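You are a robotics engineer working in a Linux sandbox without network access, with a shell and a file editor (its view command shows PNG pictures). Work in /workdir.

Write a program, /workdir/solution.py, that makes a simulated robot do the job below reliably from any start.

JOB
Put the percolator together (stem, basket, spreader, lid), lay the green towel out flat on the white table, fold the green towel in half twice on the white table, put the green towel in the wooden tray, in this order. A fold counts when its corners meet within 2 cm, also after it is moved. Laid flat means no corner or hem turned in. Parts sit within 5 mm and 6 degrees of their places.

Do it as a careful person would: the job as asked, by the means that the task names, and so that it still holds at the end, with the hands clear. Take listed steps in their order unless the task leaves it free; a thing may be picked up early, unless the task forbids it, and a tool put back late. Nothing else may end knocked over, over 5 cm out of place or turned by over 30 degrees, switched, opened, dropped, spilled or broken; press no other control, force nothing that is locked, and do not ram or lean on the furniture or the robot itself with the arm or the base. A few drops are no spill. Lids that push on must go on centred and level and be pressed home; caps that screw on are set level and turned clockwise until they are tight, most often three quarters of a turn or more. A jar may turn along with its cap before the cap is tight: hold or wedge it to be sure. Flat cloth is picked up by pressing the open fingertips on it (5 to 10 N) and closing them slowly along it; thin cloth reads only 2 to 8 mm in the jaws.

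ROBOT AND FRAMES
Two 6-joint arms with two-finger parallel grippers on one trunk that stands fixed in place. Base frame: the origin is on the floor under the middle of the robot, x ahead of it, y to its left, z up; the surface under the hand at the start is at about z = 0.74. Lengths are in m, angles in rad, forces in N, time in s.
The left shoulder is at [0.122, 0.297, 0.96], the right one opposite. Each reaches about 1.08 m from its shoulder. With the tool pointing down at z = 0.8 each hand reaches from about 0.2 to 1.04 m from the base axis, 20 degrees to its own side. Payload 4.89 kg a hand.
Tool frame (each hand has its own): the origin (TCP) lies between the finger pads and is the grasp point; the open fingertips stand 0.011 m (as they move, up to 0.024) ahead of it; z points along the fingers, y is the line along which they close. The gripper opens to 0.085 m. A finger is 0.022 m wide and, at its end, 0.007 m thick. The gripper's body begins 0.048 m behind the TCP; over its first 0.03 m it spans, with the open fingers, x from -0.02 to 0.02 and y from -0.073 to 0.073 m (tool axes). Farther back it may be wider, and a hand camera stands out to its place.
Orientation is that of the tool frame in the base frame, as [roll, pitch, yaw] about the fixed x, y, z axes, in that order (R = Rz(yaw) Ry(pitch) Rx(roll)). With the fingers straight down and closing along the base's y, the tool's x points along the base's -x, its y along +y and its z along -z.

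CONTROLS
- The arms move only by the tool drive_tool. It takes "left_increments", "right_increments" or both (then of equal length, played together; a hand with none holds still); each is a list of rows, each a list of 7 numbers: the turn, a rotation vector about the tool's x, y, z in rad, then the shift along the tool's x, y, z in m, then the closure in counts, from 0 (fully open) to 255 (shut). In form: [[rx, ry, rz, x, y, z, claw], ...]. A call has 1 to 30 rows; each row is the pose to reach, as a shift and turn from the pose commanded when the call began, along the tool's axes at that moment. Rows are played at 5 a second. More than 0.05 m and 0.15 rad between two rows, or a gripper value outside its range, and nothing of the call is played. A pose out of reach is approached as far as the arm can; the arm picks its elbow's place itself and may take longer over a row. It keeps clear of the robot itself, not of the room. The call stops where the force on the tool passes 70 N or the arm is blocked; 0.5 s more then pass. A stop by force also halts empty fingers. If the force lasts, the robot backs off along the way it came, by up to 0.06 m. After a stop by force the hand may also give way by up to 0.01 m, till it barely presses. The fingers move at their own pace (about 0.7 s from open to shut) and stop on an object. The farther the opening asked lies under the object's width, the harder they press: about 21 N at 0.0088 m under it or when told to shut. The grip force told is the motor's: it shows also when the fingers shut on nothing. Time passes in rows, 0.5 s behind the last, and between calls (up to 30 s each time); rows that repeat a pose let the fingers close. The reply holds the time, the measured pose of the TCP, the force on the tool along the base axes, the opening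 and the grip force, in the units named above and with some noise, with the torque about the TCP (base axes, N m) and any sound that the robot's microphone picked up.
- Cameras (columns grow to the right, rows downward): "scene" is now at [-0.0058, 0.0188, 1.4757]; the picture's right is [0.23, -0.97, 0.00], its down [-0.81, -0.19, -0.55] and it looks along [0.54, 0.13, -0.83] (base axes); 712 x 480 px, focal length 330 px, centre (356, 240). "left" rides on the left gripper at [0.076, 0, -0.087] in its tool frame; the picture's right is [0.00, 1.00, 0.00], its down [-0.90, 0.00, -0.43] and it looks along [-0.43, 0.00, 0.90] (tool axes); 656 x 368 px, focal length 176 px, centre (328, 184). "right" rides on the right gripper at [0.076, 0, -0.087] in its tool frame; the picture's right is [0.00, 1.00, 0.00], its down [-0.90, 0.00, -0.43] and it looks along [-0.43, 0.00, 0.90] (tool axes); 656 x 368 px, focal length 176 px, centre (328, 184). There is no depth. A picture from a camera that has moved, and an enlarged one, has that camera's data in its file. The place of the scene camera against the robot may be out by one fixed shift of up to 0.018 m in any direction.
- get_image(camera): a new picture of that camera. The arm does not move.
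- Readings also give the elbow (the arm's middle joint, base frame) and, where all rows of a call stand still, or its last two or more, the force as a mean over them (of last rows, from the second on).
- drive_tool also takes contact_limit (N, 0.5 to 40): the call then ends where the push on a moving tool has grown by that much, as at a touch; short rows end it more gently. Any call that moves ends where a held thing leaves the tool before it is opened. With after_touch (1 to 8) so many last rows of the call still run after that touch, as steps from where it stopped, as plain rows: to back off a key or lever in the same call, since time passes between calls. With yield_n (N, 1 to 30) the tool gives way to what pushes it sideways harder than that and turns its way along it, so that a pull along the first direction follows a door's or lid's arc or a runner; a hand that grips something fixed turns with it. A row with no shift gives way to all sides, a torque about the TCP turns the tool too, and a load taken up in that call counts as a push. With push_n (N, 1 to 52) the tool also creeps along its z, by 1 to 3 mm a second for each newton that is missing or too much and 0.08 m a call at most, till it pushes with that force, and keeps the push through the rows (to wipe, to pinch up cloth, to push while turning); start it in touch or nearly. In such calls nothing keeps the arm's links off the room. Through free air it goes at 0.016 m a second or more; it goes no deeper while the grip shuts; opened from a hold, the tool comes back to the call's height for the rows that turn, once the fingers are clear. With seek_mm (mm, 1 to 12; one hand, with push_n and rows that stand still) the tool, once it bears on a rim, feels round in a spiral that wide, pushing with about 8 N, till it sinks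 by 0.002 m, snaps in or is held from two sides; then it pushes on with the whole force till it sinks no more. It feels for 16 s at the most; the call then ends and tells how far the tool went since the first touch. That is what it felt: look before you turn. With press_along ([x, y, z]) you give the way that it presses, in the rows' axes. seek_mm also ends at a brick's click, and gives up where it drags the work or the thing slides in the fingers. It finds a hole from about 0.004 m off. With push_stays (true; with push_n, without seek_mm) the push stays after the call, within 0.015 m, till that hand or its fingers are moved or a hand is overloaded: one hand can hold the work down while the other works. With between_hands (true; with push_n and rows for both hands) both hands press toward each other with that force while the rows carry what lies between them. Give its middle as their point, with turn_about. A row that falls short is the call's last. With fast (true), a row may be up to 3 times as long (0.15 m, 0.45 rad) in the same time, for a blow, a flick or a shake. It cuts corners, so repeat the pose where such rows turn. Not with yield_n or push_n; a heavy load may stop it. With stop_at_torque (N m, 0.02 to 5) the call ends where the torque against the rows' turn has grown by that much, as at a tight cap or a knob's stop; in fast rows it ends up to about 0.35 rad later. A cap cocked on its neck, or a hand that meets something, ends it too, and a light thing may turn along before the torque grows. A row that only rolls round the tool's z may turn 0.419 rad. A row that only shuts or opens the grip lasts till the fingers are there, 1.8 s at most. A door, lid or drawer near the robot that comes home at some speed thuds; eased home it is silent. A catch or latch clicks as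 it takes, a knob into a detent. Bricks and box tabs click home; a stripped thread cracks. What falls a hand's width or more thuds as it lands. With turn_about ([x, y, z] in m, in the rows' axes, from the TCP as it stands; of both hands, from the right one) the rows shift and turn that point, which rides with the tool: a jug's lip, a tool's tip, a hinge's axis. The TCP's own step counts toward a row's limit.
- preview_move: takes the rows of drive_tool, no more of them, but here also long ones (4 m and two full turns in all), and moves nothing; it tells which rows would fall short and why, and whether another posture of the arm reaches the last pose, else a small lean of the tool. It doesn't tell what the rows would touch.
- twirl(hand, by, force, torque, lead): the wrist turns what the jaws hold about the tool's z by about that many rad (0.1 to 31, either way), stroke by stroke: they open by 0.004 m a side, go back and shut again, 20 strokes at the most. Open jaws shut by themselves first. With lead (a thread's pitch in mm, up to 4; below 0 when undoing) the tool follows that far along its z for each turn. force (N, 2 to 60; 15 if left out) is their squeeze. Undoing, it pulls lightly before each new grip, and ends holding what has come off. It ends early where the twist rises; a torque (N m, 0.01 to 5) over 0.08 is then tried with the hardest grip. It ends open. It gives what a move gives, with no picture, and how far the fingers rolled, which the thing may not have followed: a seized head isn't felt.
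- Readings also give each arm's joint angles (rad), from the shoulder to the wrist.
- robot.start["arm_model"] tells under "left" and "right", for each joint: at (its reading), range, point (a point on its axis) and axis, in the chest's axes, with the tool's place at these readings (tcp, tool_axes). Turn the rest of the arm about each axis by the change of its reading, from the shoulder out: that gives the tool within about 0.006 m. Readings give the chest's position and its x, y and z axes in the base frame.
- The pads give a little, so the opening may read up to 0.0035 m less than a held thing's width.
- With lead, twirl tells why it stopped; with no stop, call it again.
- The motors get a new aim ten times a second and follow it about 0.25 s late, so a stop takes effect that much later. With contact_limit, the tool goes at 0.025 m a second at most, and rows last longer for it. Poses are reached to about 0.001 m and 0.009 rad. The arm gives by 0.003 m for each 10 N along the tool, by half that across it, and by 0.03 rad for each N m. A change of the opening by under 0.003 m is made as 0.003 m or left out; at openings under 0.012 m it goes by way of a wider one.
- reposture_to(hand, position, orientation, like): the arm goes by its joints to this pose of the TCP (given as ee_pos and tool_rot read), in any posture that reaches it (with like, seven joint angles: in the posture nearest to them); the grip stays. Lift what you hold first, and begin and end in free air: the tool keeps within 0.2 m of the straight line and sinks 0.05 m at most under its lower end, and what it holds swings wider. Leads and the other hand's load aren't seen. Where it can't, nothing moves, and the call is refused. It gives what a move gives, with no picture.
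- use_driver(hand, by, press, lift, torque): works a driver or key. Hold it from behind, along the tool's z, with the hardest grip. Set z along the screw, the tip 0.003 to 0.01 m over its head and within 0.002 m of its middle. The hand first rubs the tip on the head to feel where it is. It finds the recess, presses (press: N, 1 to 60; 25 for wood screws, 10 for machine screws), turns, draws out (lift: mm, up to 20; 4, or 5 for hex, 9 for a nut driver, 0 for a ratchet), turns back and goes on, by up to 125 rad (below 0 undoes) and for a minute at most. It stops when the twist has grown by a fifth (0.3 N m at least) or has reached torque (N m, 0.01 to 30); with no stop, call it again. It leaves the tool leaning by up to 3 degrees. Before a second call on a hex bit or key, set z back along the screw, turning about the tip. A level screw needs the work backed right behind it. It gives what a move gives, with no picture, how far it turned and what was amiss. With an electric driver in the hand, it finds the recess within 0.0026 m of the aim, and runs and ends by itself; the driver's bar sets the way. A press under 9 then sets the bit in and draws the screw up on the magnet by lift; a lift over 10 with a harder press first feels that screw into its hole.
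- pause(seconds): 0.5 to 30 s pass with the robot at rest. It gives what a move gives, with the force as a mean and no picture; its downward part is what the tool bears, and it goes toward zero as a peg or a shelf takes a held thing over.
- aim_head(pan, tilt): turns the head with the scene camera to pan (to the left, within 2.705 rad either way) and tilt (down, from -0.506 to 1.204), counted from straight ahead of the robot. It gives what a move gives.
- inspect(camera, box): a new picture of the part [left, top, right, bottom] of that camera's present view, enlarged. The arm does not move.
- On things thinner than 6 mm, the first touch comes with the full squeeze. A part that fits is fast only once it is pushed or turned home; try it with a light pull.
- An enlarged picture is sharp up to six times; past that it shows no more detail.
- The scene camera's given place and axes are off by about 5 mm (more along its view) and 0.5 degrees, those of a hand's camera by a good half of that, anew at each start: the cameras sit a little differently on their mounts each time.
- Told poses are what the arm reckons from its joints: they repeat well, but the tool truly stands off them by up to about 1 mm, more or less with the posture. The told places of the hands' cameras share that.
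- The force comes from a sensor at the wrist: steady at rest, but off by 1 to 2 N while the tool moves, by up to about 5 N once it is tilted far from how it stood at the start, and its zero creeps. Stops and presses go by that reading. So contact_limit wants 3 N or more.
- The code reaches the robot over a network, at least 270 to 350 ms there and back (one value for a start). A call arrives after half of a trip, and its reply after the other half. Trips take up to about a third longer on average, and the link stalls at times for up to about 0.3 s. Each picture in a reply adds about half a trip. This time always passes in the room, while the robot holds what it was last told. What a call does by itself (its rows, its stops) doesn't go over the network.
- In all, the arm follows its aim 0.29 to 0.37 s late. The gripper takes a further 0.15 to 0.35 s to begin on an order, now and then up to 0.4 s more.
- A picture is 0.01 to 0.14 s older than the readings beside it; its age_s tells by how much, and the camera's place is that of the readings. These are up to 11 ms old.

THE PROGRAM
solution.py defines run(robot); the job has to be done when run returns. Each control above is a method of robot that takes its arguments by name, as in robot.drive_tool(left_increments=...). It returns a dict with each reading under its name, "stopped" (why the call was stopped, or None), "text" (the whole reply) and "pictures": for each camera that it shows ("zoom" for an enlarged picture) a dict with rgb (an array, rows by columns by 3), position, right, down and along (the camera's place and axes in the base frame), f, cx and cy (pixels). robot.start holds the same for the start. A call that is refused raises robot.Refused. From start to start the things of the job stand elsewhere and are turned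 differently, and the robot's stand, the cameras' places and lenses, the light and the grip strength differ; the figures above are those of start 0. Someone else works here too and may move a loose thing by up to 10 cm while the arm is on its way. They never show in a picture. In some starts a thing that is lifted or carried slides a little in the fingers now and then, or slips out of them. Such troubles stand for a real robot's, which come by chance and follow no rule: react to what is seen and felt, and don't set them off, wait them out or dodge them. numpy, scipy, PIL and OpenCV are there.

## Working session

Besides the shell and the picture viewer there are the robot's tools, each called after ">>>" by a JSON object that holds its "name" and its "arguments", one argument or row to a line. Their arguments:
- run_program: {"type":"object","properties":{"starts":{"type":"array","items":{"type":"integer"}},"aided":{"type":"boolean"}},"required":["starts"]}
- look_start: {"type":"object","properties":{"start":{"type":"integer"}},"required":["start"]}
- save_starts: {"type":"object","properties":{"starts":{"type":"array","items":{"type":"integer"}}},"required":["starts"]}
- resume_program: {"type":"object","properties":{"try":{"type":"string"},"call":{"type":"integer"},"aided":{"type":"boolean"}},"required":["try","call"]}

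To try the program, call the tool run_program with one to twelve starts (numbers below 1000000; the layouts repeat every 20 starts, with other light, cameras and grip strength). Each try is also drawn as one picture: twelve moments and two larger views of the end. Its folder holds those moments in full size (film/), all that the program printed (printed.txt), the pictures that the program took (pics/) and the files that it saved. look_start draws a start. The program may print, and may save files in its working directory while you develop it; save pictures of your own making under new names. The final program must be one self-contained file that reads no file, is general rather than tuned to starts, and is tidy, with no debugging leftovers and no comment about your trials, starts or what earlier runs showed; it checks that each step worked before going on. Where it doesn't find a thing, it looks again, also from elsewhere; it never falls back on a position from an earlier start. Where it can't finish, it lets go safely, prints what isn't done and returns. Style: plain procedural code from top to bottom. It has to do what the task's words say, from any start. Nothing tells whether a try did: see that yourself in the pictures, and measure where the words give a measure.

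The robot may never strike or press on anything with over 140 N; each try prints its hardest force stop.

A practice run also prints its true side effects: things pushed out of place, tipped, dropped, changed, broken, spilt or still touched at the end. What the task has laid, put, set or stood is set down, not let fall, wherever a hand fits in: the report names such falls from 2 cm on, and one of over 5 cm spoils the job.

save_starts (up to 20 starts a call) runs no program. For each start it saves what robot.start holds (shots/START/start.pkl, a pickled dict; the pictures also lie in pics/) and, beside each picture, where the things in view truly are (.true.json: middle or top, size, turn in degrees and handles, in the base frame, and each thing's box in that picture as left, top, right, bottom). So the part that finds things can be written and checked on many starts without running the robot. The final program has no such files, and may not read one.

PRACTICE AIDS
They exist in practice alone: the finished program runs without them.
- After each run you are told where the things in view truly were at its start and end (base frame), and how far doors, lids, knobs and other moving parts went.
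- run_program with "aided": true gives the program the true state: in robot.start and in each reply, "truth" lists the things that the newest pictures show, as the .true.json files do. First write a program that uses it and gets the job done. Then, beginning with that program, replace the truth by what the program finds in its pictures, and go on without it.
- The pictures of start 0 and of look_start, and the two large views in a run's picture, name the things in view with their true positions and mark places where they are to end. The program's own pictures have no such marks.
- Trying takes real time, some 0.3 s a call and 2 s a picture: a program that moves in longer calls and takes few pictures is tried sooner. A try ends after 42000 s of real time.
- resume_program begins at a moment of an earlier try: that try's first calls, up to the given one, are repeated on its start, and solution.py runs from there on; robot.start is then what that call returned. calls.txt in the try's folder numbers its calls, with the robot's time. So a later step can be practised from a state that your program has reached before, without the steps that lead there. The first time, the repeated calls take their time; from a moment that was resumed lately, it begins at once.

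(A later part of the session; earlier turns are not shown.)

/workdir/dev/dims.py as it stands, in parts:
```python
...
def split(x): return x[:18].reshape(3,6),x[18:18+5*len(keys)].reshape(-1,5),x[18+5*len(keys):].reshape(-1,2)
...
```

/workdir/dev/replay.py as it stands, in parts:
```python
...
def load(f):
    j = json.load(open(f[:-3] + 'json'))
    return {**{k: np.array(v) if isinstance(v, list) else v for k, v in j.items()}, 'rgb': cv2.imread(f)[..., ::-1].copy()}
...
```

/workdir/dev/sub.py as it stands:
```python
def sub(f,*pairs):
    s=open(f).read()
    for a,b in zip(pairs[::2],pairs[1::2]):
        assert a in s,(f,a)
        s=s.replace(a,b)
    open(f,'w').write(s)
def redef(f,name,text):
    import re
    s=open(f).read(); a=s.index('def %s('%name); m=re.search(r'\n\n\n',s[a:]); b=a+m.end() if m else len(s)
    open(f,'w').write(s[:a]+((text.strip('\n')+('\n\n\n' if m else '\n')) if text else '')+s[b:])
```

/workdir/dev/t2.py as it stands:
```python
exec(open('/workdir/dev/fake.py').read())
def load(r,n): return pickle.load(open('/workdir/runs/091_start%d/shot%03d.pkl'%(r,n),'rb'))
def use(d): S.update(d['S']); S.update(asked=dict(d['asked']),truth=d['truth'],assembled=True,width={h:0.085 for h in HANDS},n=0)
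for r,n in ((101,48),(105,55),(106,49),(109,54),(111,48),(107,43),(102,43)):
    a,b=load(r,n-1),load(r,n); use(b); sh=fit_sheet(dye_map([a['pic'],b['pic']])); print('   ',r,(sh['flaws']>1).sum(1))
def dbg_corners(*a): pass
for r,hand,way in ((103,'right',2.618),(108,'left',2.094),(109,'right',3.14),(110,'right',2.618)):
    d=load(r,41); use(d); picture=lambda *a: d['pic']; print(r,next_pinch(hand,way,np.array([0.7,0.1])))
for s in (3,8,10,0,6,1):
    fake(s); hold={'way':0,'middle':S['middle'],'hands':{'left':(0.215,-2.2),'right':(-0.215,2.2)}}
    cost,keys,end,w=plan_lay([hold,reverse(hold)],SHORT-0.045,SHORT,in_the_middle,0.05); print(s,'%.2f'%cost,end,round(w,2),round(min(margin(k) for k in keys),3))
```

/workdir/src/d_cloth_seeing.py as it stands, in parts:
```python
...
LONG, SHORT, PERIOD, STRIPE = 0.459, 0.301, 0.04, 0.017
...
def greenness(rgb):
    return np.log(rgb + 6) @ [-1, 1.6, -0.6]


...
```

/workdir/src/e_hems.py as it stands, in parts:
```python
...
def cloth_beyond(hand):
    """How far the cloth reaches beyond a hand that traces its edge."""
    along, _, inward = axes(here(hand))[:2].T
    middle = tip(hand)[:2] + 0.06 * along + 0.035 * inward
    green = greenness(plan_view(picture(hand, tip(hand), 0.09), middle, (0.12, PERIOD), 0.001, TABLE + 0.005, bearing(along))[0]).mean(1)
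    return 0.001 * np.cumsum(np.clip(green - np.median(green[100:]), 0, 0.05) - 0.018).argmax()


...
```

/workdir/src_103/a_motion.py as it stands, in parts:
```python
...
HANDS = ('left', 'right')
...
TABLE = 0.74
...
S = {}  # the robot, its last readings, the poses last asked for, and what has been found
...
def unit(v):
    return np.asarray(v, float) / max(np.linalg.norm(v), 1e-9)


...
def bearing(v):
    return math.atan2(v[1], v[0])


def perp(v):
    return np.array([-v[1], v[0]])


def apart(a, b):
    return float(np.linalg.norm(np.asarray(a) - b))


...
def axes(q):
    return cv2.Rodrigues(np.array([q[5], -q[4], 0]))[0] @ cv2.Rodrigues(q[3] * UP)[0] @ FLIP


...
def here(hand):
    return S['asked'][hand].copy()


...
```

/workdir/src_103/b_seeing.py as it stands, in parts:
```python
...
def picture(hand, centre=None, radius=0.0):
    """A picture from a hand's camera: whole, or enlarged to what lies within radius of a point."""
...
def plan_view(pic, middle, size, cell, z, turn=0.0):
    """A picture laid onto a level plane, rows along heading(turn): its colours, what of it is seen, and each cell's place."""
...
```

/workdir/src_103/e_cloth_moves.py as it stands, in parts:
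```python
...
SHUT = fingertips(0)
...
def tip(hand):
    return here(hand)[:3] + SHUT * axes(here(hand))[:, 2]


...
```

```bash
cd /workdir && cat dev/debug.py dev/build.py dev/r10.py dev/r10x.py; cat tmp/t2.py | head -50
```

```text
import pickle, time, traceback
np.set_printoptions(precision=4, suppress=True, linewidth=200, legacy='1.25')
_T0 = time.time()
LIMIT = 4300
NAMES = {'pot': 'percolator pot', 'stem': 'pump stem', 'basket': 'coffee basket', 'spreader': 'spreader disc', 'lid': 'percolator lid'}
def _fmt(a):
    if isinstance(a, (float, np.floating)): return '%.3f' % a
    if isinstance(a, (tuple, list)): return '(' + ' '.join(_fmt(x) for x in a) + ')'
    return str(a)
def dbg(*a):
    with open('log.txt', 'a') as f:
        f.write('%3d %4.0f/%d ' % (S.get('calls', 0), S['last'].get('clock', 0), time.time() - _T0) + ' '.join(_fmt(x) for x in a) + '\n')
def truth():
    return S.get('truth', {})
def dbg_picture(pic):
    S['n'] = S.get('n', 0) + 1
    pickle.dump({'pic': pic, 'truth': truth(), 'asked': dict(S['asked']), 'call': S.get('calls', 0), 'S': {k: S[k] for k in ('table', 'board', 'tray', 'mount', 'pot') if k in S}}, open('shot%03d.pkl' % S['n'], 'wb'))
def dbg_part(tag, name, place, share):
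    t = truth().get(NAMES[name])
    e = ''
    if t:
        e = 'err %s tilt %.1f/%d' % (np.round(1000 * (point_on(place, PARTS[name]['top'] / 2) - t['centre'] + ([0.0105, 0, 0] if name == 'pot' else 0)), 1), math.degrees(math.atan(np.hypot(*place[3:5]))), t['tilt'])
    dbg(tag, name, '#%d' % S['n'], place[:5], share, e)
def dbg_furniture():
    S.setdefault('furn', {}).update({k: v for k, v in truth().items() if k in FURN.values()})
    dbg('furniture', *[(k, S[k]['score'], S[k]['at'], S[k]['turn'], 'err', np.round(1000 * (S[k]['at'] - S['furn'][n].get('top', S['furn'][n].get('centre'))[:2])) if n in S['furn'] else '?') for k, n in FURN.items()])
def dbg_scene(tag):
    if not S.get('peek', True): return
    r = S['robot'].inspect(camera='scene', box=[200, 40, 620, 323])
    S['k'] = S.get('k', 0) + 1
    cv2.imwrite('peek%02d_%s.png' % (S['k'], tag), r['pictures']['zoom']['rgb'][..., ::-1])
    dbg_towel('    peek%02d %s' % (S['k'], tag))
def dbg_towel(tag):
    t = truth().get('green towel')
    if t:
        C = np.array(t['own_corners'])
        dbg(tag, str(np.round(C * 1000).astype(int).tolist()).replace(' ', ''), 'open', t['lies_open'], 'top', t['top_z'], 'd01,02,03,12,13,23', [int(1000 * apart(C[i], C[j])) for i in range(4) for j in range(i + 1, 4)])
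def dbg_corners(cloth, corners):
    t = truth().get('green towel')
    C = np.array(t['own_corners'])[:, :2] if t else np.zeros((1, 2))
    dbg('  corners #%d' % S['n'], *['%.2f c%d:%d' % (c['score'], np.linalg.norm(C - c['at'], axis=1).argmin(), 1000 * np.linalg.norm(C - c['at'], axis=1).min()) for c in corners[:6]])
    dbg_towel('    truth')
def dbg_sheet(rim, tips, hems, short):
    t = truth().get('green towel')
    C = np.array(t['own_corners']) if t else np.zeros((4, 3))
    d = np.linalg.norm(rim[:, :1] - C[None, :, :2], axis=2)
    dbg('  sheet', ' '.join('c%d:%2d z%2d b%.2f h%.2f s%2d |' % (d[i].argmin(), 1000 * d[i].min(), 1000 * C[d[i].argmin(), 2] - 740, tips[i, 0], hems[i].max(), 1000 * short[i]) for i in range(4)), t and t['lies_open'], t and t['top_z'])
def dbg_pack(corners, lengths, spread):
    dbg('  pack #%d' % S['n'], np.round(lengths.T.ravel() * 1000), 'fill', spread * LONG * SHORT / np.prod(lengths.mean(0)))
    dbg_towel('    truth')
def dbg_snap(hand, tag):
    snap(hand, tip(hand), 0.09, tag)
def dbg_pinched(hands):
    dbg('  pinched', *[(h, here(h)[:4], '%.4f' % opening(h), '%.0f' % S['last'][h + '_grip_force']) for h in hands])
    if S.get('more'):
        picture('left', tip('left'), 0.05); dbg_towel('   ')
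def dbg_fetch():
    if time.time() - _T0 < 4200:
        fetch_from_tray(); look_at_towel(S['middle']); dbg_towel('FETCHED'); look_at_tray()
FURN = {'table': 'white table', 'board': 'draining board', 'tray': 'linen tray'}
class _Spy:
    def __init__(self, robot):
        self._r = robot; self.start = robot.start; self.Refused = robot.Refused
    def __getattr__(self, k):
        f = getattr(self._r, k)
        def g(**kw):
            if time.time() - _T0 > LIMIT: raise TimeoutError('real time')
            r = f(**kw)
            S['calls'] = S.get('calls', 0) + 1
            t = r.get('truth')
            if t and r.get('pictures'):
                S['truth'] = {o['name']: o for o in (t['things'] if isinstance(t, dict) else t)}
            return r
        return g
def _safe(f):
    def g(*a, **k):
        try: return f(*a, **k)
        except Exception: dbg('DBG FAILED', traceback.format_exc()[-200:])
    return g
for _k in [k for k in globals() if k.startswith('dbg_')]: globals()[_k] = _safe(globals()[_k])
_run = run
def run(robot):
    try:
        _run(_Spy(robot))
    except Exception:
        dbg(" | ".join(traceback.format_exc().strip().split("\n")[-4:]))
        print(traceback.format_exc()[-150:])
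    dbg('real time %.0f' % (time.time() - _T0))
def restore(robot):
    S.update(robot=robot, lens={}, mount={h: np.zeros(6) for h in HANDS})
    S['last'] = robot.pause(seconds=0.5)
    S['asked'] = {h: measured(h) for h in HANDS}
    S['width'] = {h: opening(h) if opening(h) > 0.012 else 0.0 for h in HANDS}
    for h in HANDS:
        pic, q = robot.get_image(camera=h)['pictures'][h], measured(h)
        R = axes(q)
        S['lens'][h] = dict(pic, position=R.T @ (pic['position'] - q[:3]), **{k: R.T @ pic[k] for k in ('right', 'down', 'along')})
    S.update(S0); S['assembled'] = True
    find_work_place()
def true_corners():
    return np.array(truth()['green towel']['own_corners'])
def snap(hand, at, radius, tag):
    p = picture(hand, np.asarray(at, float), radius)
    S['k'] = S.get('k', 0) + 1
    cv2.imwrite('peek%02d_%s.png' % (S['k'], tag), p['rgb'][..., ::-1])
    dbg_towel('    peek%02d %s' % (S['k'], tag))
"""build.py dev|final [run file] [shot file for S0]"""
import sys, glob, re, pickle
import numpy as np
files = sorted(glob.glob('/workdir/src/[a-y]_*.py')) + [sys.argv[2] if len(sys.argv) > 2 else '/workdir/src/z_run.py']
s = ''.join(open(f).read() for f in files)
if sys.argv[1] == 'dev':
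    s += open('/workdir/dev/debug.py').read()
    if len(sys.argv) > 3:
        np.set_printoptions(legacy='1.25')
        s += '\nfrom numpy import array\nS0 = ' + repr(pickle.load(open(sys.argv[3], 'rb'))['S']) + '\n'
else:
    s = ''.join(l for l in s.splitlines(True) if not re.match(r'\s*dbg(_\w+)?\(', l))
compile(s, 'solution.py', 'exec')
open('/workdir/solution.py', 'w').write(s)
print(len(s.splitlines()), 'lines')
import dis, builtins, types
_g={}; _c=compile(open('/workdir/solution.py').read(),'solution.py','exec'); exec(_c,_g)
_used=set()
def _walk(c):
    for i in dis.get_instructions(c):
        if i.opname in('LOAD_GLOBAL','LOAD_NAME'):
            _used.add(i.argval)
            if i.argval not in _g and not hasattr(builtins,i.argval): print('UNDEFINED',i.argval,'in',c.co_name)
    for k in c.co_consts:
        if isinstance(k,types.CodeType): _walk(k)
_walk(_c); print('unused:',[k for k in _g if k not in _used and not k.startswith(('_','dbg')) and k not in('run','restore','true_corners')])


# ---------------------------------------------------------------- the job

def do_towel(to_do):
    """Lays the towel flat, folds it twice and puts it away; where a step turns out badly, it starts over."""
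    steps = list(to_do)
    find_work_place()
    for tries in range(4):
        if tries:
            to_do[:] = steps
            put_down()
            fetch_from_tray()
        sheet = lay_flat()
        dbg_towel('FLAT')
        to_do.pop(0)
        pack = first_fold(sheet) and second_fold(smooth_pack(sheet['at'] - [0.05, 0], np.pi, 2))
        if pack:
            dbg_towel('FOLDED')
            to_do.pop(0)
            if put_away(pack):
                dbg_towel('AWAY')
                to_do.pop(0)
                return
    raise Unfinished('the towel did not stay evenly folded')


def stand_clear():
    """Puts down any cloth that is still held, and takes both hands away."""
    try:
        if S.get('assembled'):
            put_down()
        bring({h: parking(h) for h in HANDS})
    except S['robot'].Refused as trouble:
        print(f'The hands could not be taken away: {trouble}')


def run(robot):
    to_do = ['put the percolator together', 'lay the towel flat', 'fold the towel twice', 'put the towel in the tray']
    begin(robot)
    try:
        survey()
        park('right')
        assemble()
        to_do.pop(0)
        do_towel(to_do)
        print('The job is done.')
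    except (Unfinished, robot.Refused) as trouble:
        print(f'Stopped, because {trouble}. Not done: {", ".join(to_do)}.')
    stand_clear()
    dbg('END', to_do)

_normal = run
def rub(corners, i, out, start, end, force):
    """pin and rub"""
    a, b = corners[i] + start, corners[i] + end
    options = []
    for h in HANDS:
        for yaw in (-QUARTER, 0, QUARTER):
            keys = [reaching(h, p, 0.004, yaw, 0.53) for p in (a, b)]
            for d in (0.09, 0.13, 0.17):
                for yaw2 in (-QUARTER, 0, QUARTER):
                    pin = reaching(other(h), a - d * out, 0.004, yaw2, 0.53)
                    path = [{h: q, other(h): pin} for q in keys]
                    options.append((min(0.02, *(margin(k) for k in path)) - 0.01 * d, path))
    m, keys = max(options, key=lambda o: o[0])
    dbg('rub', m, keys[0])
    if not bring({h: at_height(q, TABLE + 0.08) for h, q in keys[0].items()}, 0.0):
        return
    move({h: shifted(q, 0.005 * UP) for h, q in keys[0].items()}, step=0.02)
    press(HANDS, force)
    pinning = min(HANDS, key=lambda h: apart(keys[0][h], keys[1][h]))
    move({pinning: shifted(here(pinning), -0.004 * UP)}, hold=2)
    dbg('pinned', S['last']['left_force'], S['last']['right_force'])
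    hand = other(pinning)
    for t in (0.33, 0.67, 1):
        move({hand: at_height(keys[0][hand] + t * (keys[1][hand] - keys[0][hand]), here(hand)[2])}, step=0.008, push_n=force)
        dbg('rubbed', S['last']['left_force'], S['last']['right_force'], here(hand)[2])
        dbg_snap(hand, 'rub')
    move({h: shifted(here(h), 0.06 * UP) for h in HANDS})

def state():
    cloth = look_at_towel(S['spot']); sheet = fit_sheet(cloth); dbg_towel('STATE #%d' % S['n'])
    return sheet, sheet['flaws'][:, 0].argmax()

def run(robot):
    if robot.start.get('clock', 1) < 0.5:
        return _normal(robot)
    restore(robot)
    for k in range(3):
        sheet, i = state()
        if sheet['flaws'][i, 0] < 1:
            return
        c = sheet['corners']; hems = unit(c[i] - c[i ^ 3]), unit(c[i] - c[i ^ 1])
        out = [unit(hems[0] + hems[1]), unit(hems[0] + 0.2 * hems[1]), unit(hems[1] + 0.2 * hems[0])][k]
        knot = -0.028 * hems[0] - 0.035 * hems[1]
        rub(c, i, out, knot - 0.04 * out, knot + 0.055 * out, 5)
    state()

_normal = run
def rub(corners, i, out, start, end, force):
    """pin and rub"""
    a, b = corners[i] + start, corners[i] + end
    options = []
    for h in HANDS:
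        for yaw in (-QUARTER, 0, QUARTER):
            keys = [reaching(h, p, 0.004, yaw, 0.53) for p in (a, b)]
            for d in (0.09, 0.13, 0.17):
                for yaw2 in (-QUARTER, 0, QUARTER):
                    pin = reaching(other(h), a - d * out, 0.004, yaw2, 0.53)
                    path = [{h: q, other(h): pin} for q in keys]
                    options.append((min(0.02, *(margin(k) for k in path)) - 0.01 * d, path))
    m, keys = max(options, key=lambda o: o[0])
    dbg('rub', m, keys[0])
    if not bring({h: at_height(q, TABLE + 0.08) for h, q in keys[0].items()}, 0.0):
        return
    move({h: shifted(q, 0.005 * UP) for h, q in keys[0].items()}, step=0.02)
    press(HANDS, force)
    pinning = min(HANDS, key=lambda h: apart(keys[0][h], keys[1][h]))
    move({pinning: shifted(here(pinning), -0.004 * UP)}, hold=2)
    dbg('pinned', S['last']['left_force'], S['last']['right_force'])
    hand = other(pinning)
    for t in (0.33, 0.67, 1):
        move({hand: at_height(keys[0][hand] + t * (keys[1][hand] - keys[0][hand]), here(hand)[2])}, step=0.008, push_n=force)
        dbg('rubbed', S['last']['left_force'], S['last']['right_force'], here(hand)[2])
        dbg_snap(hand, 'rub')
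    move({h: shifted(here(h), 0.06 * UP) for h in HANDS})

def state():
    cloth = look_at_towel(S['spot']); sheet = fit_sheet(cloth); dbg_towel('STATE #%d' % S['n'])
    return sheet, sheet['flaws'][:, 0].argmax()

def run(robot):
    if robot.start.get('clock', 1) < 0.5:
        return _normal(robot)
    restore(robot)
    for k in range(3):
        sheet, i = state()
        if sheet['flaws'][i, 0] < 1:
            return
        c = sheet['corners']; hems = unit(c[i] - c[i ^ 3]), unit(c[i] - c[i ^ 1])
        out = [unit(hems[0] + hems[1]), unit(hems[0] + 0.2 * hems[1]), unit(hems[1] + 0.2 * hems[0])][k]
        knot = -0.028 * hems[0] - 0.035 * hems[1]
        rub(c, i, out, knot - 0.04 * out, knot + 0.055 * out, 5)
    state()
import sys,glob,re,pickle
src = ''.join(open(f).read() for f in sorted(glob.glob('/workdir/src/[a-z]_*.py')))
exec(src)
data=[]
for r in ('097','098','099'):
  for d in sorted(glob.glob('/workdir/runs/%s_*'%r)):
    L=open(d+'/log.txt').read().splitlines(); shots={}
    for f in glob.glob(d+'/shot*.pkl'):
        s=pickle.load(open(f,'rb')); shots[s['call']]=s
    k=None
    for i,l in enumerate(L):
        if ' FLAT ' in l: k=0
        if ' LOOK ' in l: k=10
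        if ' traced ' in l and k is not None:
            k+=1
            if k in (1,2,4,11,12) and int(l.split()[0]) in shots:
                s=shots[int(l.split()[0])]
                hand=min(HANDS,key=lambda h:apart(s['asked'][h][:3],s['pic']['position']))
                data.append((d[-12:],k,hand,s))
pickle.dump(data,open('tmp/traced.pkl','wb')); print(len(data))
ims=[]
for name,k,hand,s in [x for x in data if x[0][:3]=='099' and x[1] in(1,2)][:12]:
    S.update(s['S']); q=s['asked'][hand]; R=axes(q); t=q[:3]+SHUT*R[:,2]
    rgb,seen,xy=plan_view(s['pic'],t[:2]+[0.08,0],(0.26,0.26),0.001,TABLE+0.004)
    r,g,b=np.log(rgb+6).transpose(2,0,1); hue=1.6*g-r-0.6*b; hue-=np.median(hue[seen])
    ims.append(np.vstack([np.clip(rgb*1.5*(0.4+0.6*seen[...,None]),0,255)[::-1,::-1,::-1],np.dstack([np.clip(60+hue*300,0,255)*seen]*3)[::-1,::-1]]))
cv2.imwrite('tmp/a.png',np.vstack([np.hstack(ims[:6]),np.hstack(ims[6:])]))
```

```bash
cd /workdir && cat > tmp/t9.py <<'EOF'
import sys,glob,re,pickle
src = ''.join(open(f).read() for f in sorted(glob.glob('/workdir/src/[a-z]_*.py')))
exec(src)
data=[]
for d in sorted(glob.glob('/workdir/runs/105_*')):
    L=open(d+'/log.txt').read().splitlines(); shots={}
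    calls={int(l.split()[0]):float(l.split()[-1]) for l in L if ' beyond ' in l}
    for f in glob.glob(d+'/shot*.pkl'):
        s=pickle.load(open(f,'rb'))
        if s['call'] in calls:
            hand=min(HANDS,key=lambda h:apart(s['asked'][h][:3],s['pic']['position']))
            data.append((d[-3:],s['call'],calls[s['call']],hand,s))
data.sort(key=lambda x:x[2])
pickle.dump(data,open('tmp/beyond.pkl','wb'))
print([(a,b,c,h[0]) for a,b,c,h,s in data])
ims=[]
for name,call,val,hand,s in data[:9]+data[-9::3]:
    S.update(s['S']); q=s['asked'][hand]; R=axes(q); t=q[:3]+SHUT*R[:,2]
    along,_,inward=R[:2].T
    rgb,seen,xy=plan_view(s['pic'],t[:2]+0.04*along+0.03*inward,(0.2,0.2),0.00066,TABLE+0.005,bearing(along))
    im=np.clip(rgb*1.3*(0.4+0.6*seen[...,None]),0,255)[...,::-1].astype(np.uint8).copy()
    mid=t[:2]+0.06*along+0.035*inward
    m=(np.abs((xy-mid)@unit(along))<0.06)&(np.abs((xy-mid)@perp(unit(along)))<0.02)
    cv2.drawContours(im,cv2.findContours(m.astype(np.uint8),cv2.RETR_LIST,cv2.CHAIN_APPROX_NONE)[0],-1,(0,0,255),1)
    cv2.putText(im,'%s:%d %s %.0f'%(name,call,hand[0],val*1000),(5,20),0,0.6,(255,0,0),2)
    ims.append(im)
cv2.imwrite('tmp/a.png',np.vstack([np.hstack(ims[i:i+4]) for i in (0,4,8)]))
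EOF
python3 tmp/t9.py
```

```text
[('230', 266, 0.009, 'l'), ('232', 256, 0.01, 'l'), ('223', 266, 0.011, 'l'), ('231', 185, 0.02, 'r'), ('231', 533, 0.021, 'r'), ('231', 260, 0.022, 'r'), ('238', 245, 0.022, 'l'), ('235', 266, 0.023, 'l'), ('233', 185, 0.027, 'r'), ('238', 185, 0.032, 'r'), ('230', 206, 0.034, 'r'), ('235', 206, 0.034, 'r'), ('236', 379, 0.034, 'r'), ('231', 320, 0.035, 'l'), ('232', 196, 0.035, 'r'), ('236', 317, 0.035, 'r'), ('220', 541, 0.036, 'l'), ('220', 409, 0.036, 'r'), ('220', 481, 0.037, 'r'), ('226', 208, 0.037, 'r'), ('226', 268, 0.037, 'l'), ('228', 247, 0.037, 'l'), ('236', 440, 0.037, 'l'), ('220', 348, 0.038, 'r'), ('223', 206, 0.045, 'r'), ('232', 619, 0.045, 'r'), ('233', 246, 0.047, 'l'), ('228', 187, 0.049, 'r'), ('231', 606, 0.05, 'l')]
```

View /workdir/tmp/a.png

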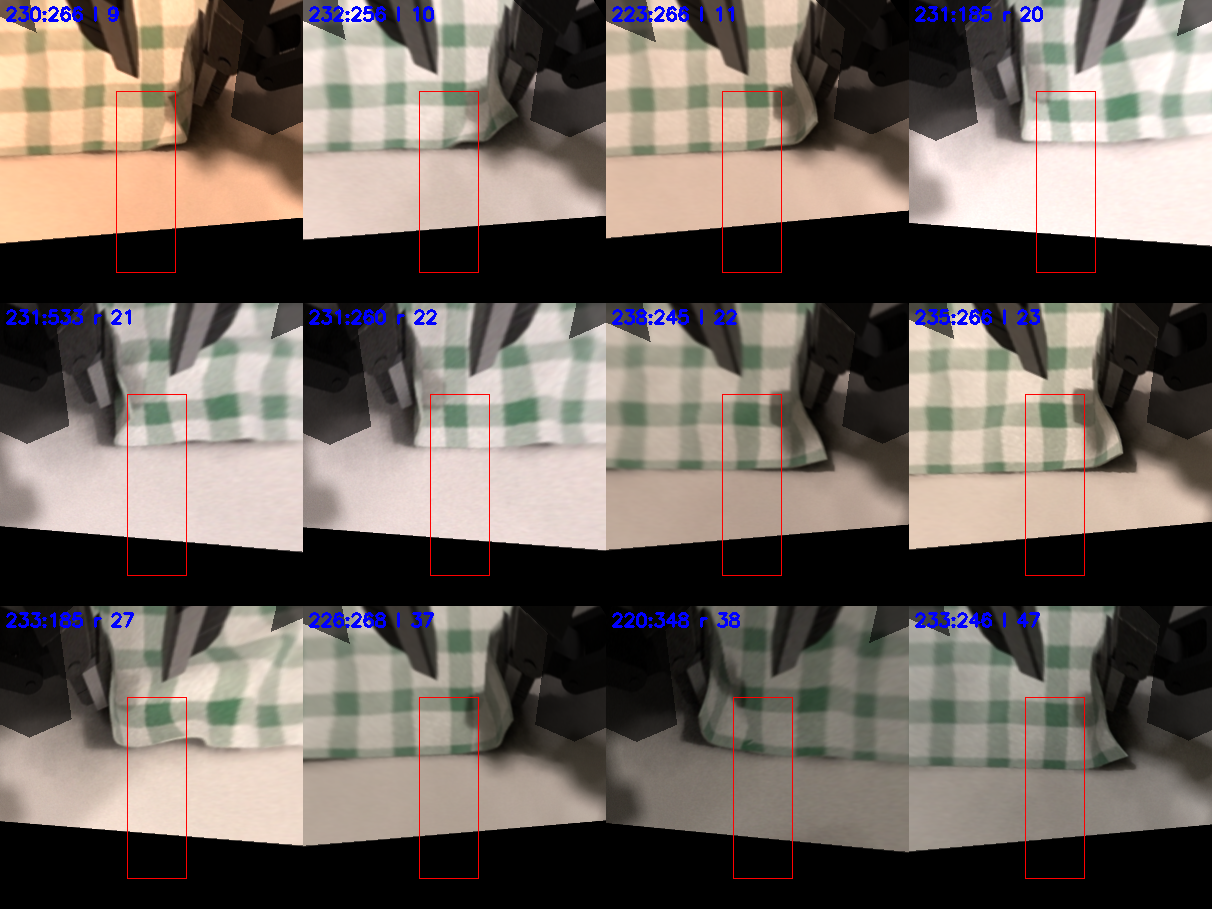

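```bash
cd /workdir && cat > tmp/t10.py <<'EOF'
import sys,glob,re,pickle
src = ''.join(open(f).read() for f in sorted(glob.glob('/workdir/src/[a-z]_*.py')))
exec(src)
data=pickle.load(open('tmp/beyond.pkl','rb'))
ims=[]
for name,call,val,hand,s in data:
    S.update(s['S']); q=s['asked'][hand]; R=axes(q); t=q[:3]+SHUT*R[:,2]
    along,_,inward=R[:2].T
    along,inward=unit(along),unit(inward)
    mid=t[:2]+0.05*along+0.055*inward
    green=greenness(plan_view(s['pic'],mid,(0.1,2*PERIOD),0.001,TABLE+0.005,bearing(along))[0])
    striped=np.abs(np.fft.rfft(green)[:,2])
    est=0.001*np.cumsum(striped-0.3*np.median(striped[:30])).argmax()
    rgb,seen,xy=plan_view(s['pic'],t[:2]+0.04*along+0.045*inward,(0.12,0.14),0.00066,TABLE+0.005,bearing(along))
    im=np.clip(rgb*1.3*(0.4+0.6*seen[...,None]),0,255)[...,::-1].astype(np.uint8).copy()
    m=(np.abs((xy-t[:2])@along-est/2)<est/2)&(np.abs((xy-mid)@perp(unit(along)))<0.04)
    cv2.drawContours(im,cv2.findContours(m.astype(np.uint8),cv2.RETR_LIST,cv2.CHAIN_APPROX_NONE)[0],-1,(0,0,255),1)
    cv2.putText(im,'%s:%d %s %.0f>%.0f'%(name,call,hand[0],val*1000,est*1000),(5,170),0,0.55,(255,0,0),2)
    ims.append(im)
ims+=[0*ims[0]]*(30-len(ims))
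cv2.imwrite('tmp/a.png',np.vstack([np.hstack(ims[i:i+6]) for i in range(0,30,6)]))
print(green.shape)
EOF
python3 tmp/t10.py; python3 dev/tails.py 105
```

```text
(100, 80)
105_start232 3210 len R 444 L 452 far 287 near 292 tails R  22  -3 L  26   5 down R -24  18 z34 L -34 -23 z41 half R  -7  16 L   0 -17
105_start228 0123 len R 453 L 455 far 292 near 294 tails R  21   0 L  29   6 down R -24  -3 z37 L -24  -1 z45 half R  -2  -2 L  -3   4
105_start223 3210 len R 452 L 456 far 293 near 295 tails R  23  -6 L  32   0 down R -26   4 z33 L -22  -4 z38 half R  -1   4 L  -3  -1
105_start231 3210 len R 440 L 455 far 288 near 290 tails R  26  -5 L  26   3 down R -14   2 z35 L -38  -2 z35 half R   0   3 L  -9  -2
105_start236 2301 len R 455 L 455 far 295 near 293 tails R  25  -3 L  30   1 down R -18  -2 z35 L -15  -1 z39 half R   1  -3 L   2  -1
105_start220 0123 len R 454 L 453 far 290 near 292 tails R  27  -2 L  29   6 down R -28   2 z36 L -27   0 z43 half R   1   0 L   1   1
105_start231 2301 len R 449 L 455 far 296 near 293 tails R  23  -1 L  31   2 down R -20  -8 z37 L -14   1 z46 half R   1  -7 L   2   5
105_start226 3210 len R 449 L 455 far 292 near 294 tails R  28   2 L  25   6 down R -22   3 z38 L -22  -7 z47 half R   2   3 L   0  -2
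105_start238 3210 len R 452 L 454 far 294 near 296 tails R   9   1 L  45   6 down R -19  -2 z40 L -27   2 z36 half R   4   0 L  -3   3
105_start235 3210 len R 449 L 453 far 292 near 295 tails R   7   0 L  46   6 down R -20  -5 z39 L -27   4 z37 half R   6  -2 L  -6   6
105_start233 3210 len R 450 L 453 far 292 near 296 tails R  25   1 L  28   6 down R -23  -3 z42 L -35   0 z40 half R   7  -2 L  -4   3
105_start230 3210 len R 453 L 451 far 293 near 292 tails R  24  -1 L  26  -5 down R -14   0 z34 L -12  -4 z41 half R   8  -1 L   0   1
```

View /workdir/tmp/a.png

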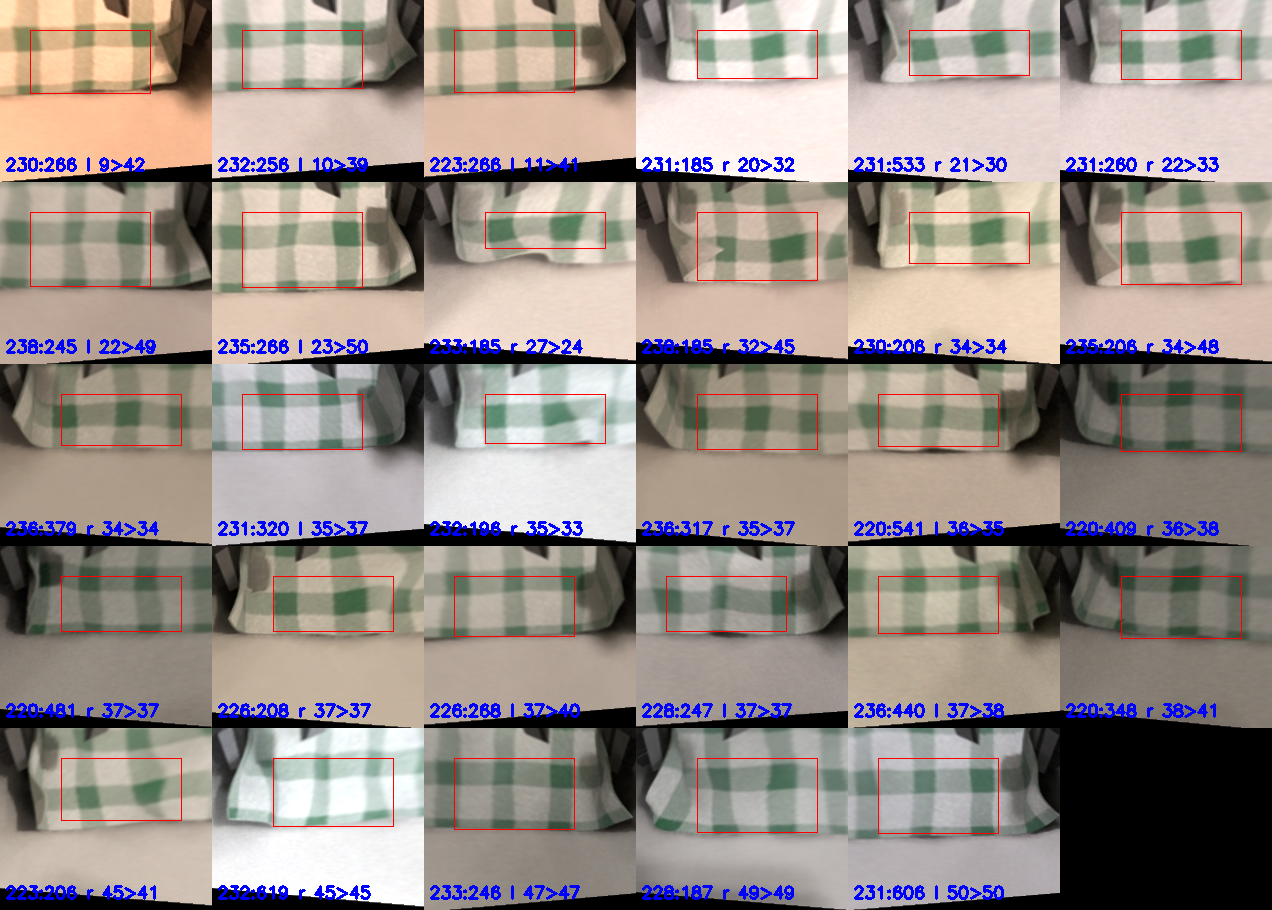

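```bash
cd /workdir/src && python3 - <<'EOF'
exec(open('/workdir/dev/sub.py').read())
redef('e_hems.py','cloth_beyond','''def cloth_beyond(hand):
    """How far the stripes reach beyond a hand that traces the towel's edge."""
    along, _, inward = [unit(way) for way in axes(here(hand))[:2].T]
    middle = tip(hand)[:2] + 0.05 * along + 0.055 * inward
    green = greenness(plan_view(picture(hand, tip(hand), 0.09), middle, (0.1, 2 * PERIOD), 0.001, TABLE + 0.005, bearing(along))[0])
    striped = np.abs(np.fft.rfft(green)[:, 2])
    return 0.001 * np.cumsum(striped - 0.3 * np.median(striped[:30])).argmax()
''')
EOF
cd /workdir; grep -v stopped runs/105_start232/log.txt | awk '$1>=225 && $1<=300' | cut -c1-260; grep -h "far end" runs/105_*/log.txt | cut -c1-200
```

```text
227  523/1077     peek14 smoothed [[915,167,741],[463,168,741],[460,-124,743],[901,-117,752]] open 1.000 top 0.752 d01,02,03,12,13,23 (452 540 284 292 522 441)
230  534/1087     peek15 smoothed [[915,167,741],[463,168,741],[460,-124,743],[904,-120,751]] open 1.000 top 0.751 d01,02,03,12,13,23 (452 540 287 292 526 444)
234  543/1095     peek16 smoothed [[915,167,741],[463,168,741],[460,-124,743],[904,-120,751]] open 1.000 top 0.751 d01,02,03,12,13,23 (452 540 287 292 526 444)
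238  552/1104     peek17 smoothed [[915,167,741],[463,168,741],[460,-124,743],[904,-120,751]] open 1.000 top 0.751 d01,02,03,12,13,23 (452 540 287 292 526 444)
244  565/1114 LOOK 4 #57 spread 0.930
244  565/1114   near hem 0.954 [ 0.458  -0.1254] [0.4625 0.1698]
244  565/1114   sheet c2: 1 z 3 b0.00 h0.06 s 9 | c3: 4 z11 b0.06 h0.05 s15 | c0: 1 z 1 b0.03 h0.05 s 5 | c1: 1 z 1 b0.46 h0.19 s 8 | 1.000 0.751
244  565/1114 FLAT [[915,167,741],[463,168,741],[460,-124,743],[904,-120,751]] open 1.000 top 0.751 d01,02,03,12,13,23 (452 540 287 292 526 444)
249  578/1123   still there 0.992 1.000
251  583/1130     press 7.500 (right 0.500 6.300 0.7628)
253  592/1159   pinched (right [ 0.4725 -0.088   0.7654  3.1337] 0.0027 10)
256  600/1186   beyond 0.010
258  604/1200   pinched (left [ 0.4654  0.1234  0.7659 -1.5787] 0.0015 41) (right [ 0.4722 -0.0766  0.7843  3.1337] 0.0027 10)
259  604/1201     peek18 traced [[903,169,741],[461,149,758],[458,-99,743],[902,-121,751]] open 0.940 top 0.773 d01,02,03,12,13,23 (442 519 290 248 517 444)
266  627/1279   pinched (left [ 0.4654  0.1234  0.7769 -1.5787] 0.0015 41) (right [ 0.4635 -0.1116  0.7659  1.5629] 0.0021 41)
267  627/1281     peek19 traced [[903,169,741],[460,150,771],[467,-134,763],[902,-120,751]] open 0.970 top 0.781 d01,02,03,12,13,23 (444 531 289 284 518 435)
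270  633/1305   far end #63 [0.7596 0.0401] -0.032 -0.007 0.930 (0.427 0.427) (0.098 -0.137)
270  633/1305     truth [[762,187,741],[484,171,945],[494,-110,942],[754,-101,751]] open 0.600 top 0.952 d01,02,03,12,13,23 (345 447 288 281 429 322)
272  639/1330     peek20 down [[761,187,741],[726,164,781],[732,-119,774],[757,-101,751]] open 0.500 top 0.784 d01,02,03,12,13,23 (57 309 288 283 268 38)
277  650/1345   pack #66 [295. 304. 221. 225.] fill 0.982
277  650/1345     truth [[761,187,741],[759,168,752],[753,-121,746],[760,-104,748]] open 0.510 top 0.754 d01,02,03,12,13,23 (22 308 291 289 272 18)
280  662/1356     peek21 smoothed [[761,187,741],[759,168,752],[753,-121,746],[760,-105,747]] open 0.510 top 0.754 d01,02,03,12,13,23 (22 308 292 289 273 17)
283  672/1367     peek22 smoothed [[761,187,741],[761,170,751],[753,-121,746],[760,-105,747]] open 0.510 top 0.754 d01,02,03,12,13,23 (19 308 292 291 275 17)
287  680/1374   pack #70 [295. 302. 221. 226.] fill 0.981
287  680/1374     truth [[761,187,741],[761,170,751],[753,-121,746],[760,-105,747]] open 0.510 top 0.754 d01,02,03,12,13,23 (19 308 292 291 275 17)
287  680/1374 TURN OVER -0.052 [0.6501 0.0379] -1.586
287  680/1376   slide -0.100 [ 0.6501  0.0379 -1.5864] (0.640 0.089 -1.586) (0.640 0.089 -0.000) (0.645 0.109 -0.000) hands [ 0.7219  0.1075  0.7653 -0.7932] [ 0.5783 -0.0317  0.7653 -0.7932]
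290  692/1390     press 4.700 (left 0.100 6.200 0.7662) (right 0.200 2.600 0.7654)
291  694/1397     press 4.700 (left 0.100 4.700 0.7663) (right 0.200 5.000 0.7653)
297  708/1429   pack #72 [300. 304. 220. 220.] fill 0.990
297  708/1429     truth [[495,218,741],[512,218,751],[804,211,744],[789,220,744]] open 0.510 top 0.754 d01,02,03,12,13,23 (19 309 294 292 277 17)
297  708/1429 TURN OVER 0.030 [0.6475 0.1075] -0.000
300  717/1435   still there 0.912 0.999
555 1333/3084   far end #102 [0.8619 0.1405] 0.037 0.047 0.929 (0.427 0.430) (0.114 -0.121)
611 1468/3439   far end #119 [0.8248 0.2445] 0.222 0.201 0.828 (0.272 0.286) (0.107 -0.064)
280  625/1272   far end #71 [0.81   0.1809] 0.082 0.067 0.937 (0.427 0.430) (0.110 -0.125)
335  758/1600   far end #88 [0.8246 0.2496] 0.194 0.190 0.842 (0.272 0.285) (0.100 -0.072)
282  645/1324   far end #71 [0.8236 0.1361] 0.022 0.005 0.936 (0.427 0.428) (0.115 -0.120)
336  780/1673   far end #88 [0.8115 0.1932] 0.111 0.087 0.835 (0.270 0.286) (0.110 -0.061)
261  625/1401   far end #61 [0.8098 0.1572] 0.018 0.021 0.919 (0.426 0.428) (0.115 -0.120)
317  763/1745   far end #78 [0.8285 0.2691] 0.190 0.182 0.819 (0.272 0.287) (0.103 -0.068)
280  637/1268   far end #70 [0.7815 0.1159] 0.010 -0.013 0.937 (0.430 0.433) (0.113 -0.121)
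335  776/1624   far end #87 [0.799  0.1488] 0.111 0.115 0.859 (0.269 0.288) (0.104 -0.069)
334  818/1737   far end #75 [0.8116 0.0103] 0.009 0.008 0.944 (0.428 0.431) (0.119 -0.116)
388  954/2084   far end #92 [0.7927 0.1108] 0.103 0.098 0.919 (0.269 0.281) (0.104 -0.070)
620 1564/3658   far end #134 [0.8034 0.0161] 0.002 -0.014 0.902 (0.428 0.430) (0.113 -0.121)
675 1700/4013   far end #151 [0.7986 0.1163] 0.124 0.122 0.822 (0.270 0.290) (0.107 -0.065)
270  633/1305   far end #63 [0.7596 0.0401] -0.032 -0.007 0.930 (0.427 0.427) (0.098 -0.137)
325  768/1626   far end #80 [0.8019 0.1092] 0.071 0.038 0.831 (0.283 0.289) (0.098 -0.070)
260  608/1326   far end #61 [0.7916 0.0826] 0.013 -0.015 0.939 (0.430 0.426) (0.117 -0.118)
318  752/1709   far end #78 [0.806  0.2157] 0.208 0.210 0.872 (0.269 0.286) (0.102 -0.066)
280  627/1319   far end #70 [0.8228 0.0638] 0.044 0.005 0.929 (0.431 0.428) (0.103 -0.132)
334  763/1654   far end #87 [0.7963 0.1183] 0.143 0.132 0.858 (0.269 0.285) (0.107 -0.064)
454 1086/2571   far end #88 [0.8473 0.0611] 0.003 0.000 0.950 (0.431 0.432) (0.116 -0.119)
509 1221/2937   far end #105 [0.7966 0.1108] 0.075 0.064 0.949 (0.272 0.279) (0.102 -0.072)
259  602/1308   far end #61 [0.8316 0.0185] 0.049 0.035 0.950 (0.431 0.429) (0.101 -0.134)
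312  735/1640   far end #78 [0.7826 0.0643] -0.003 0.008 0.851 (0.272 0.286) (0.105 -0.071)
```

```bash
cd /workdir; cat dev/errs.py; python3 dev/errs.py 105; grep -h " step \|FOLDED\|AWAY" runs/105_*/log.txt | cut -c1-200
```

```text
"""corner offsets from FR: (along the towel's length, outward; across, outward)"""
import sys,glob,re
import numpy as np
A=[]
for r in sys.argv[1:]:
  for d in sorted(glob.glob('/workdir/runs/%s_*'%r)):
    st={}; prev=''
    L=open(d+'/log.txt').read().splitlines()
    for i,l in enumerate(L):
        m=re.search(r'(\S+) +(\[\[.*\]\]) open',l)
        if m:
            c=np.array(eval(m[2]),float); tag=m[1]
            if tag=='FLAT':
                near=np.argsort(c[:,0]); N=sorted(near[:2],key=lambda i:c[i,1]); F=sorted(near[2:],key=lambda i:c[i,1]); order=[F[0],N[0],N[1],F[1]]; st={'o':order}
            if not st: continue
            c=c[order]
            if 'h' not in st and i+1<len(L) and 'TURN OVER' in L[i+1]:
                v=c[0,:2]-c[3,:2]; v/=np.linalg.norm(v); u=np.array([-v[1],v[0]])
                st['h']=[(c[1]-c[0])[:2]@u,(c[1]-c[0])[:2]@v,(c[2]-c[3])[:2]@u,-(c[2]-c[3])[:2]@v]
            if tag=='traced' and 'h' in st and 'v' not in st and np.linalg.norm(c[0]-c[3])>250:
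                v=c[0,:2]-c[3,:2]; st['v']=v/np.linalg.norm(v)
            if tag=='FOLDED':
                v=st['v']; u=np.array([-v[1],v[0]])
                f=[[(c[k]-c[0])[:2]@w for k in (1,2,3)] for w in (u,v)]
                mo=[x for x in L[:i] if ' more ' in x][-1]; mo=re.findall(r'\[ ?(-?[\d.]+)',mo)
                print(d[-12:],''.join(map(str,order)),'half R %3d %3d L %3d %3d'%tuple(np.round(st['h'])),'| NR,NL,FL along %3d %3d %3d across %3d %3d %3d'%tuple(np.round(f[0]+f[1])),'z',c[1:,2]-c[0,2],'max %d'%max(np.linalg.norm(c[a]-c[b]) for a in range(4) for b in range(4)),mo)
                A.append(st['h']+f[0]+f[1]); st={}
print(np.mean(A,0).round(1),np.std(A,0).round(1))
105_start220 0123 half R   1   0 L   1   1 | NR,NL,FL along  -1  -3   0 across   2   5  -4 z [ 1.  3. 15.] max 15 ['-0.0053', '0.017', '0.0162']
105_start223 3210 half R  -1   4 L  -3  -1 | NR,NL,FL along  -1  -5  -2 across   4   4   3 z [ 2.  5. 10.] max 10 ['-0.0051', '0.0147', '0.0156']
105_start226 3210 half R   2   3 L   0  -2 | NR,NL,FL along   3  -2   3 across   3   6   2 z [2. 2. 8.] max 8 ['-0.0081', '0.0154', '0.0181']
105_start228 0123 half R  -2  -2 L  -3   4 | NR,NL,FL along  -2  -7  -1 across  -2   4  -3 z [2. 0. 7.] max 11 ['-0.0063', '0.0213', '0.0177']
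105_start230 3210 half R   8  -1 L   0   1 | NR,NL,FL along   9   2   5 across  -2   0  -5 z [ 1. 12. 10.] max 13 ['-0.0101', '0.0168', '0.0162']
105_start231 2301 half R   1  -7 L   2   5 | NR,NL,FL along   1   1   5 across  -7   2 -10 z [ 2.  6. 10.] max 15 ['-0.015', '0.0144', '0.0254']
105_start231 3210 half R   0   3 L  -9  -2 | NR,NL,FL along   0 -10   5 across   3   7  -2 z [1. 2. 3.] max 17 ['-0.0076', '0.0233', '0.0179']
105_start233 3210 half R   7  -2 L  -4   3 | NR,NL,FL along   6   2   6 across  -3  -2 -11 z [ 0.  1. 10.] max 16 ['-0.011', '0.0058', '0.009']
105_start235 3210 half R   6  -2 L  -6   6 | NR,NL,FL along   6   4   9 across  -3   1  -7 z [0. 1. 4.] max 12 ['-0.0109', '0.0054', '0.0127']
105_start236 2301 half R   1  -3 L   2  -1 | NR,NL,FL along   2   2   5 across  -2   2  -8 z [ 1.  2. 14.] max 16 ['-0.004', '0.0112', '0.022']
105_start238 3210 half R   4   0 L  -3   3 | NR,NL,FL along   4  -2   1 across   0   6   0 z [1. 2. 7.] max 8 ['-0.0069', '0.0213', '0.0244']
[ 2.4 -0.7 -2.1  1.5  2.6 -1.5  3.3 -0.7  3.2 -4.1] [3.1 3.  3.3 2.6 3.3 4.1 3.4 3.2 2.6 4.4]
628 1510/3524   step [-0.0012  0.0041]
628 1510/3524 FOLDED [[794,346,741],[796,345,742],[799,344,744],[790,345,756]] open 0.260 top 0.760 d01,02,03,12,13,23 (2 6 15 3 15 15)
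642 1546/3595   step [-0.0015  0.0059]
665 1595/3772   step [-0.0023  0.0086]
665 1595/3772 AWAY [[435,-221,746],[435,-218,747],[436,-215,749],[440,-225,762]] open 0.250 top 0.776 d01,02,03,12,13,23 (3 6 17 3 17 16)
352  798/1679   step [0.0027 0.0028]
352  798/1679 FOLDED [[801,351,751],[803,349,746],[802,353,743],[798,353,741]] open 0.260 top 0.756 d01,02,03,12,13,23 (5 8 10 5 8 4)
365  830/1723   step [0.0032 0.0043]
387  879/1887   step [0.0033 0.0051]
387  879/1887 AWAY [[586,-108,755],[588,-105,751],[585,-105,748],[583,-107,747]] open 0.260 top 0.759 d01,02,03,12,13,23 (5 7 8 4 6 3)
352  821/1753   step [0.0035 0.003 ]
352  821/1753 FOLDED [[798,296,750],[802,291,744],[799,296,744],[796,293,742]] open 0.260 top 0.756 d01,02,03,12,13,23 (8 6 8 5 6 4)
365  853/1802   step [0.0033 0.0041]
387  904/1981   step [0.0026 0.0062]
387  904/1981 AWAY [[466,-146,756],[472,-141,750],[468,-142,749],[469,-144,747]] open 0.260 top 0.760 d01,02,03,12,13,23 (9 8 9 4 5 2)
334  804/1833   step [0.0007 0.0077]
334  804/1833 FOLDED [[805,373,744],[803,371,746],[810,367,744],[802,372,751]] open 0.250 top 0.763 d01,02,03,12,13,23 (3 7 7 8 5 11)
347  837/1890   step [0.0001 0.0078]
369  885/2062   step [0.0006 0.0117]
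369  885/2062 AWAY [[491,-155,748],[491,-155,750],[493,-149,749],[491,-161,756]] open 0.260 top 0.762 d01,02,03,12,13,23 (2 6 10 6 8 14)
351  817/1700   step [0.0031 0.0077]
351  817/1700 FOLDED [[781,246,751],[786,243,753],[784,250,742],[786,241,741]] open 0.260 top 0.760 d01,02,03,12,13,23 (6 10 12 13 12 9)
364  852/1753   step [0.0034 0.0074]
386  904/1927   step [0.0024 0.0127]
404  994/2163   step [0.0028 0.0116]
404  994/2163 FOLDED [[789,220,747],[777,224,751],[787,219,741],[780,220,743]] open 0.260 top 0.762 d01,02,03,12,13,23 (13 6 9 15 9 7)
417 1028/2212   step [0.0025 0.0128]
692 1741/4110   step [-0.0015  0.0083]
692 1741/4110 FOLDED [[811,260,744],[820,245,743],[816,255,742],[813,255,741]] open 0.260 top 0.759 d01,02,03,12,13,23 (17 7 6 10 12 3)
706 1777/4190   step [-0.0013  0.0112]
334  792/1791   step [0.0027 0.0092]
334  792/1791 FOLDED [[772,316,751],[782,313,742],[780,317,741],[784,311,741]] open 0.260 top 0.763 d01,02,03,12,13,23 (13 12 16 4 3 7)
348  828/1853   step [0.0023 0.0095]
371  878/2022   step [0.0026 0.0111]
371  878/2022 AWAY [[470,-261,756],[471,-248,749],[467,-250,747],[473,-248,746]] open 0.250 top 0.771 d01,02,03,12,13,23 (14 14 16 4 3 6)
350  803/1728   step [0.0019 0.0064]
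350  803/1728 FOLDED [[774,222,746],[782,217,743],[778,219,742],[781,213,742]] open 0.260 top 0.761 d01,02,03,12,13,23 (9 6 12 4 4 6)
363  839/1788   step [0.0015 0.0064]
385  890/1982   step [0.0009 0.0072]
385  890/1982 AWAY [[470,-336,751],[469,-328,749],[469,-330,748],[473,-329,746]] open 0.260 top 0.759 d01,02,03,12,13,23 (8 6 9 2 5 4)
525 1261/3025   step [0.0006 0.0068]
525 1261/3025 FOLDED [[796,221,743],[786,224,755],[794,219,741],[792,221,742]] open 0.260 top 0.756 d01,02,03,12,13,23 (15 3 4 16 14 3)
538 1295/3081   step [-0.0002  0.0102]
561 1346/3262   step [0.0008 0.0091]
561 1346/3262 AWAY [[536,-245,749],[535,-256,760],[537,-247,746],[537,-246,748]] open 0.250 top 0.767 d01,02,03,12,13,23 (15 3 1 16 15 2)
328  775/1717   step [0.0045 0.0056]
328  775/1717 FOLDED [[776,167,748],[782,164,743],[776,170,742],[776,166,741]] open 0.260 top 0.757 d01,02,03,12,13,23 (8 6 7 8 6 4)
341  811/1778   step [0.0046 0.0067]
363  860/1948   step [0.0042 0.0082]
363  860/1948 AWAY [[508,-363,755],[506,-356,748],[502,-361,747],[504,-362,746]] open 0.260 top 0.760 d01,02,03,12,13,23 (10 10 9 6 6 2)
```

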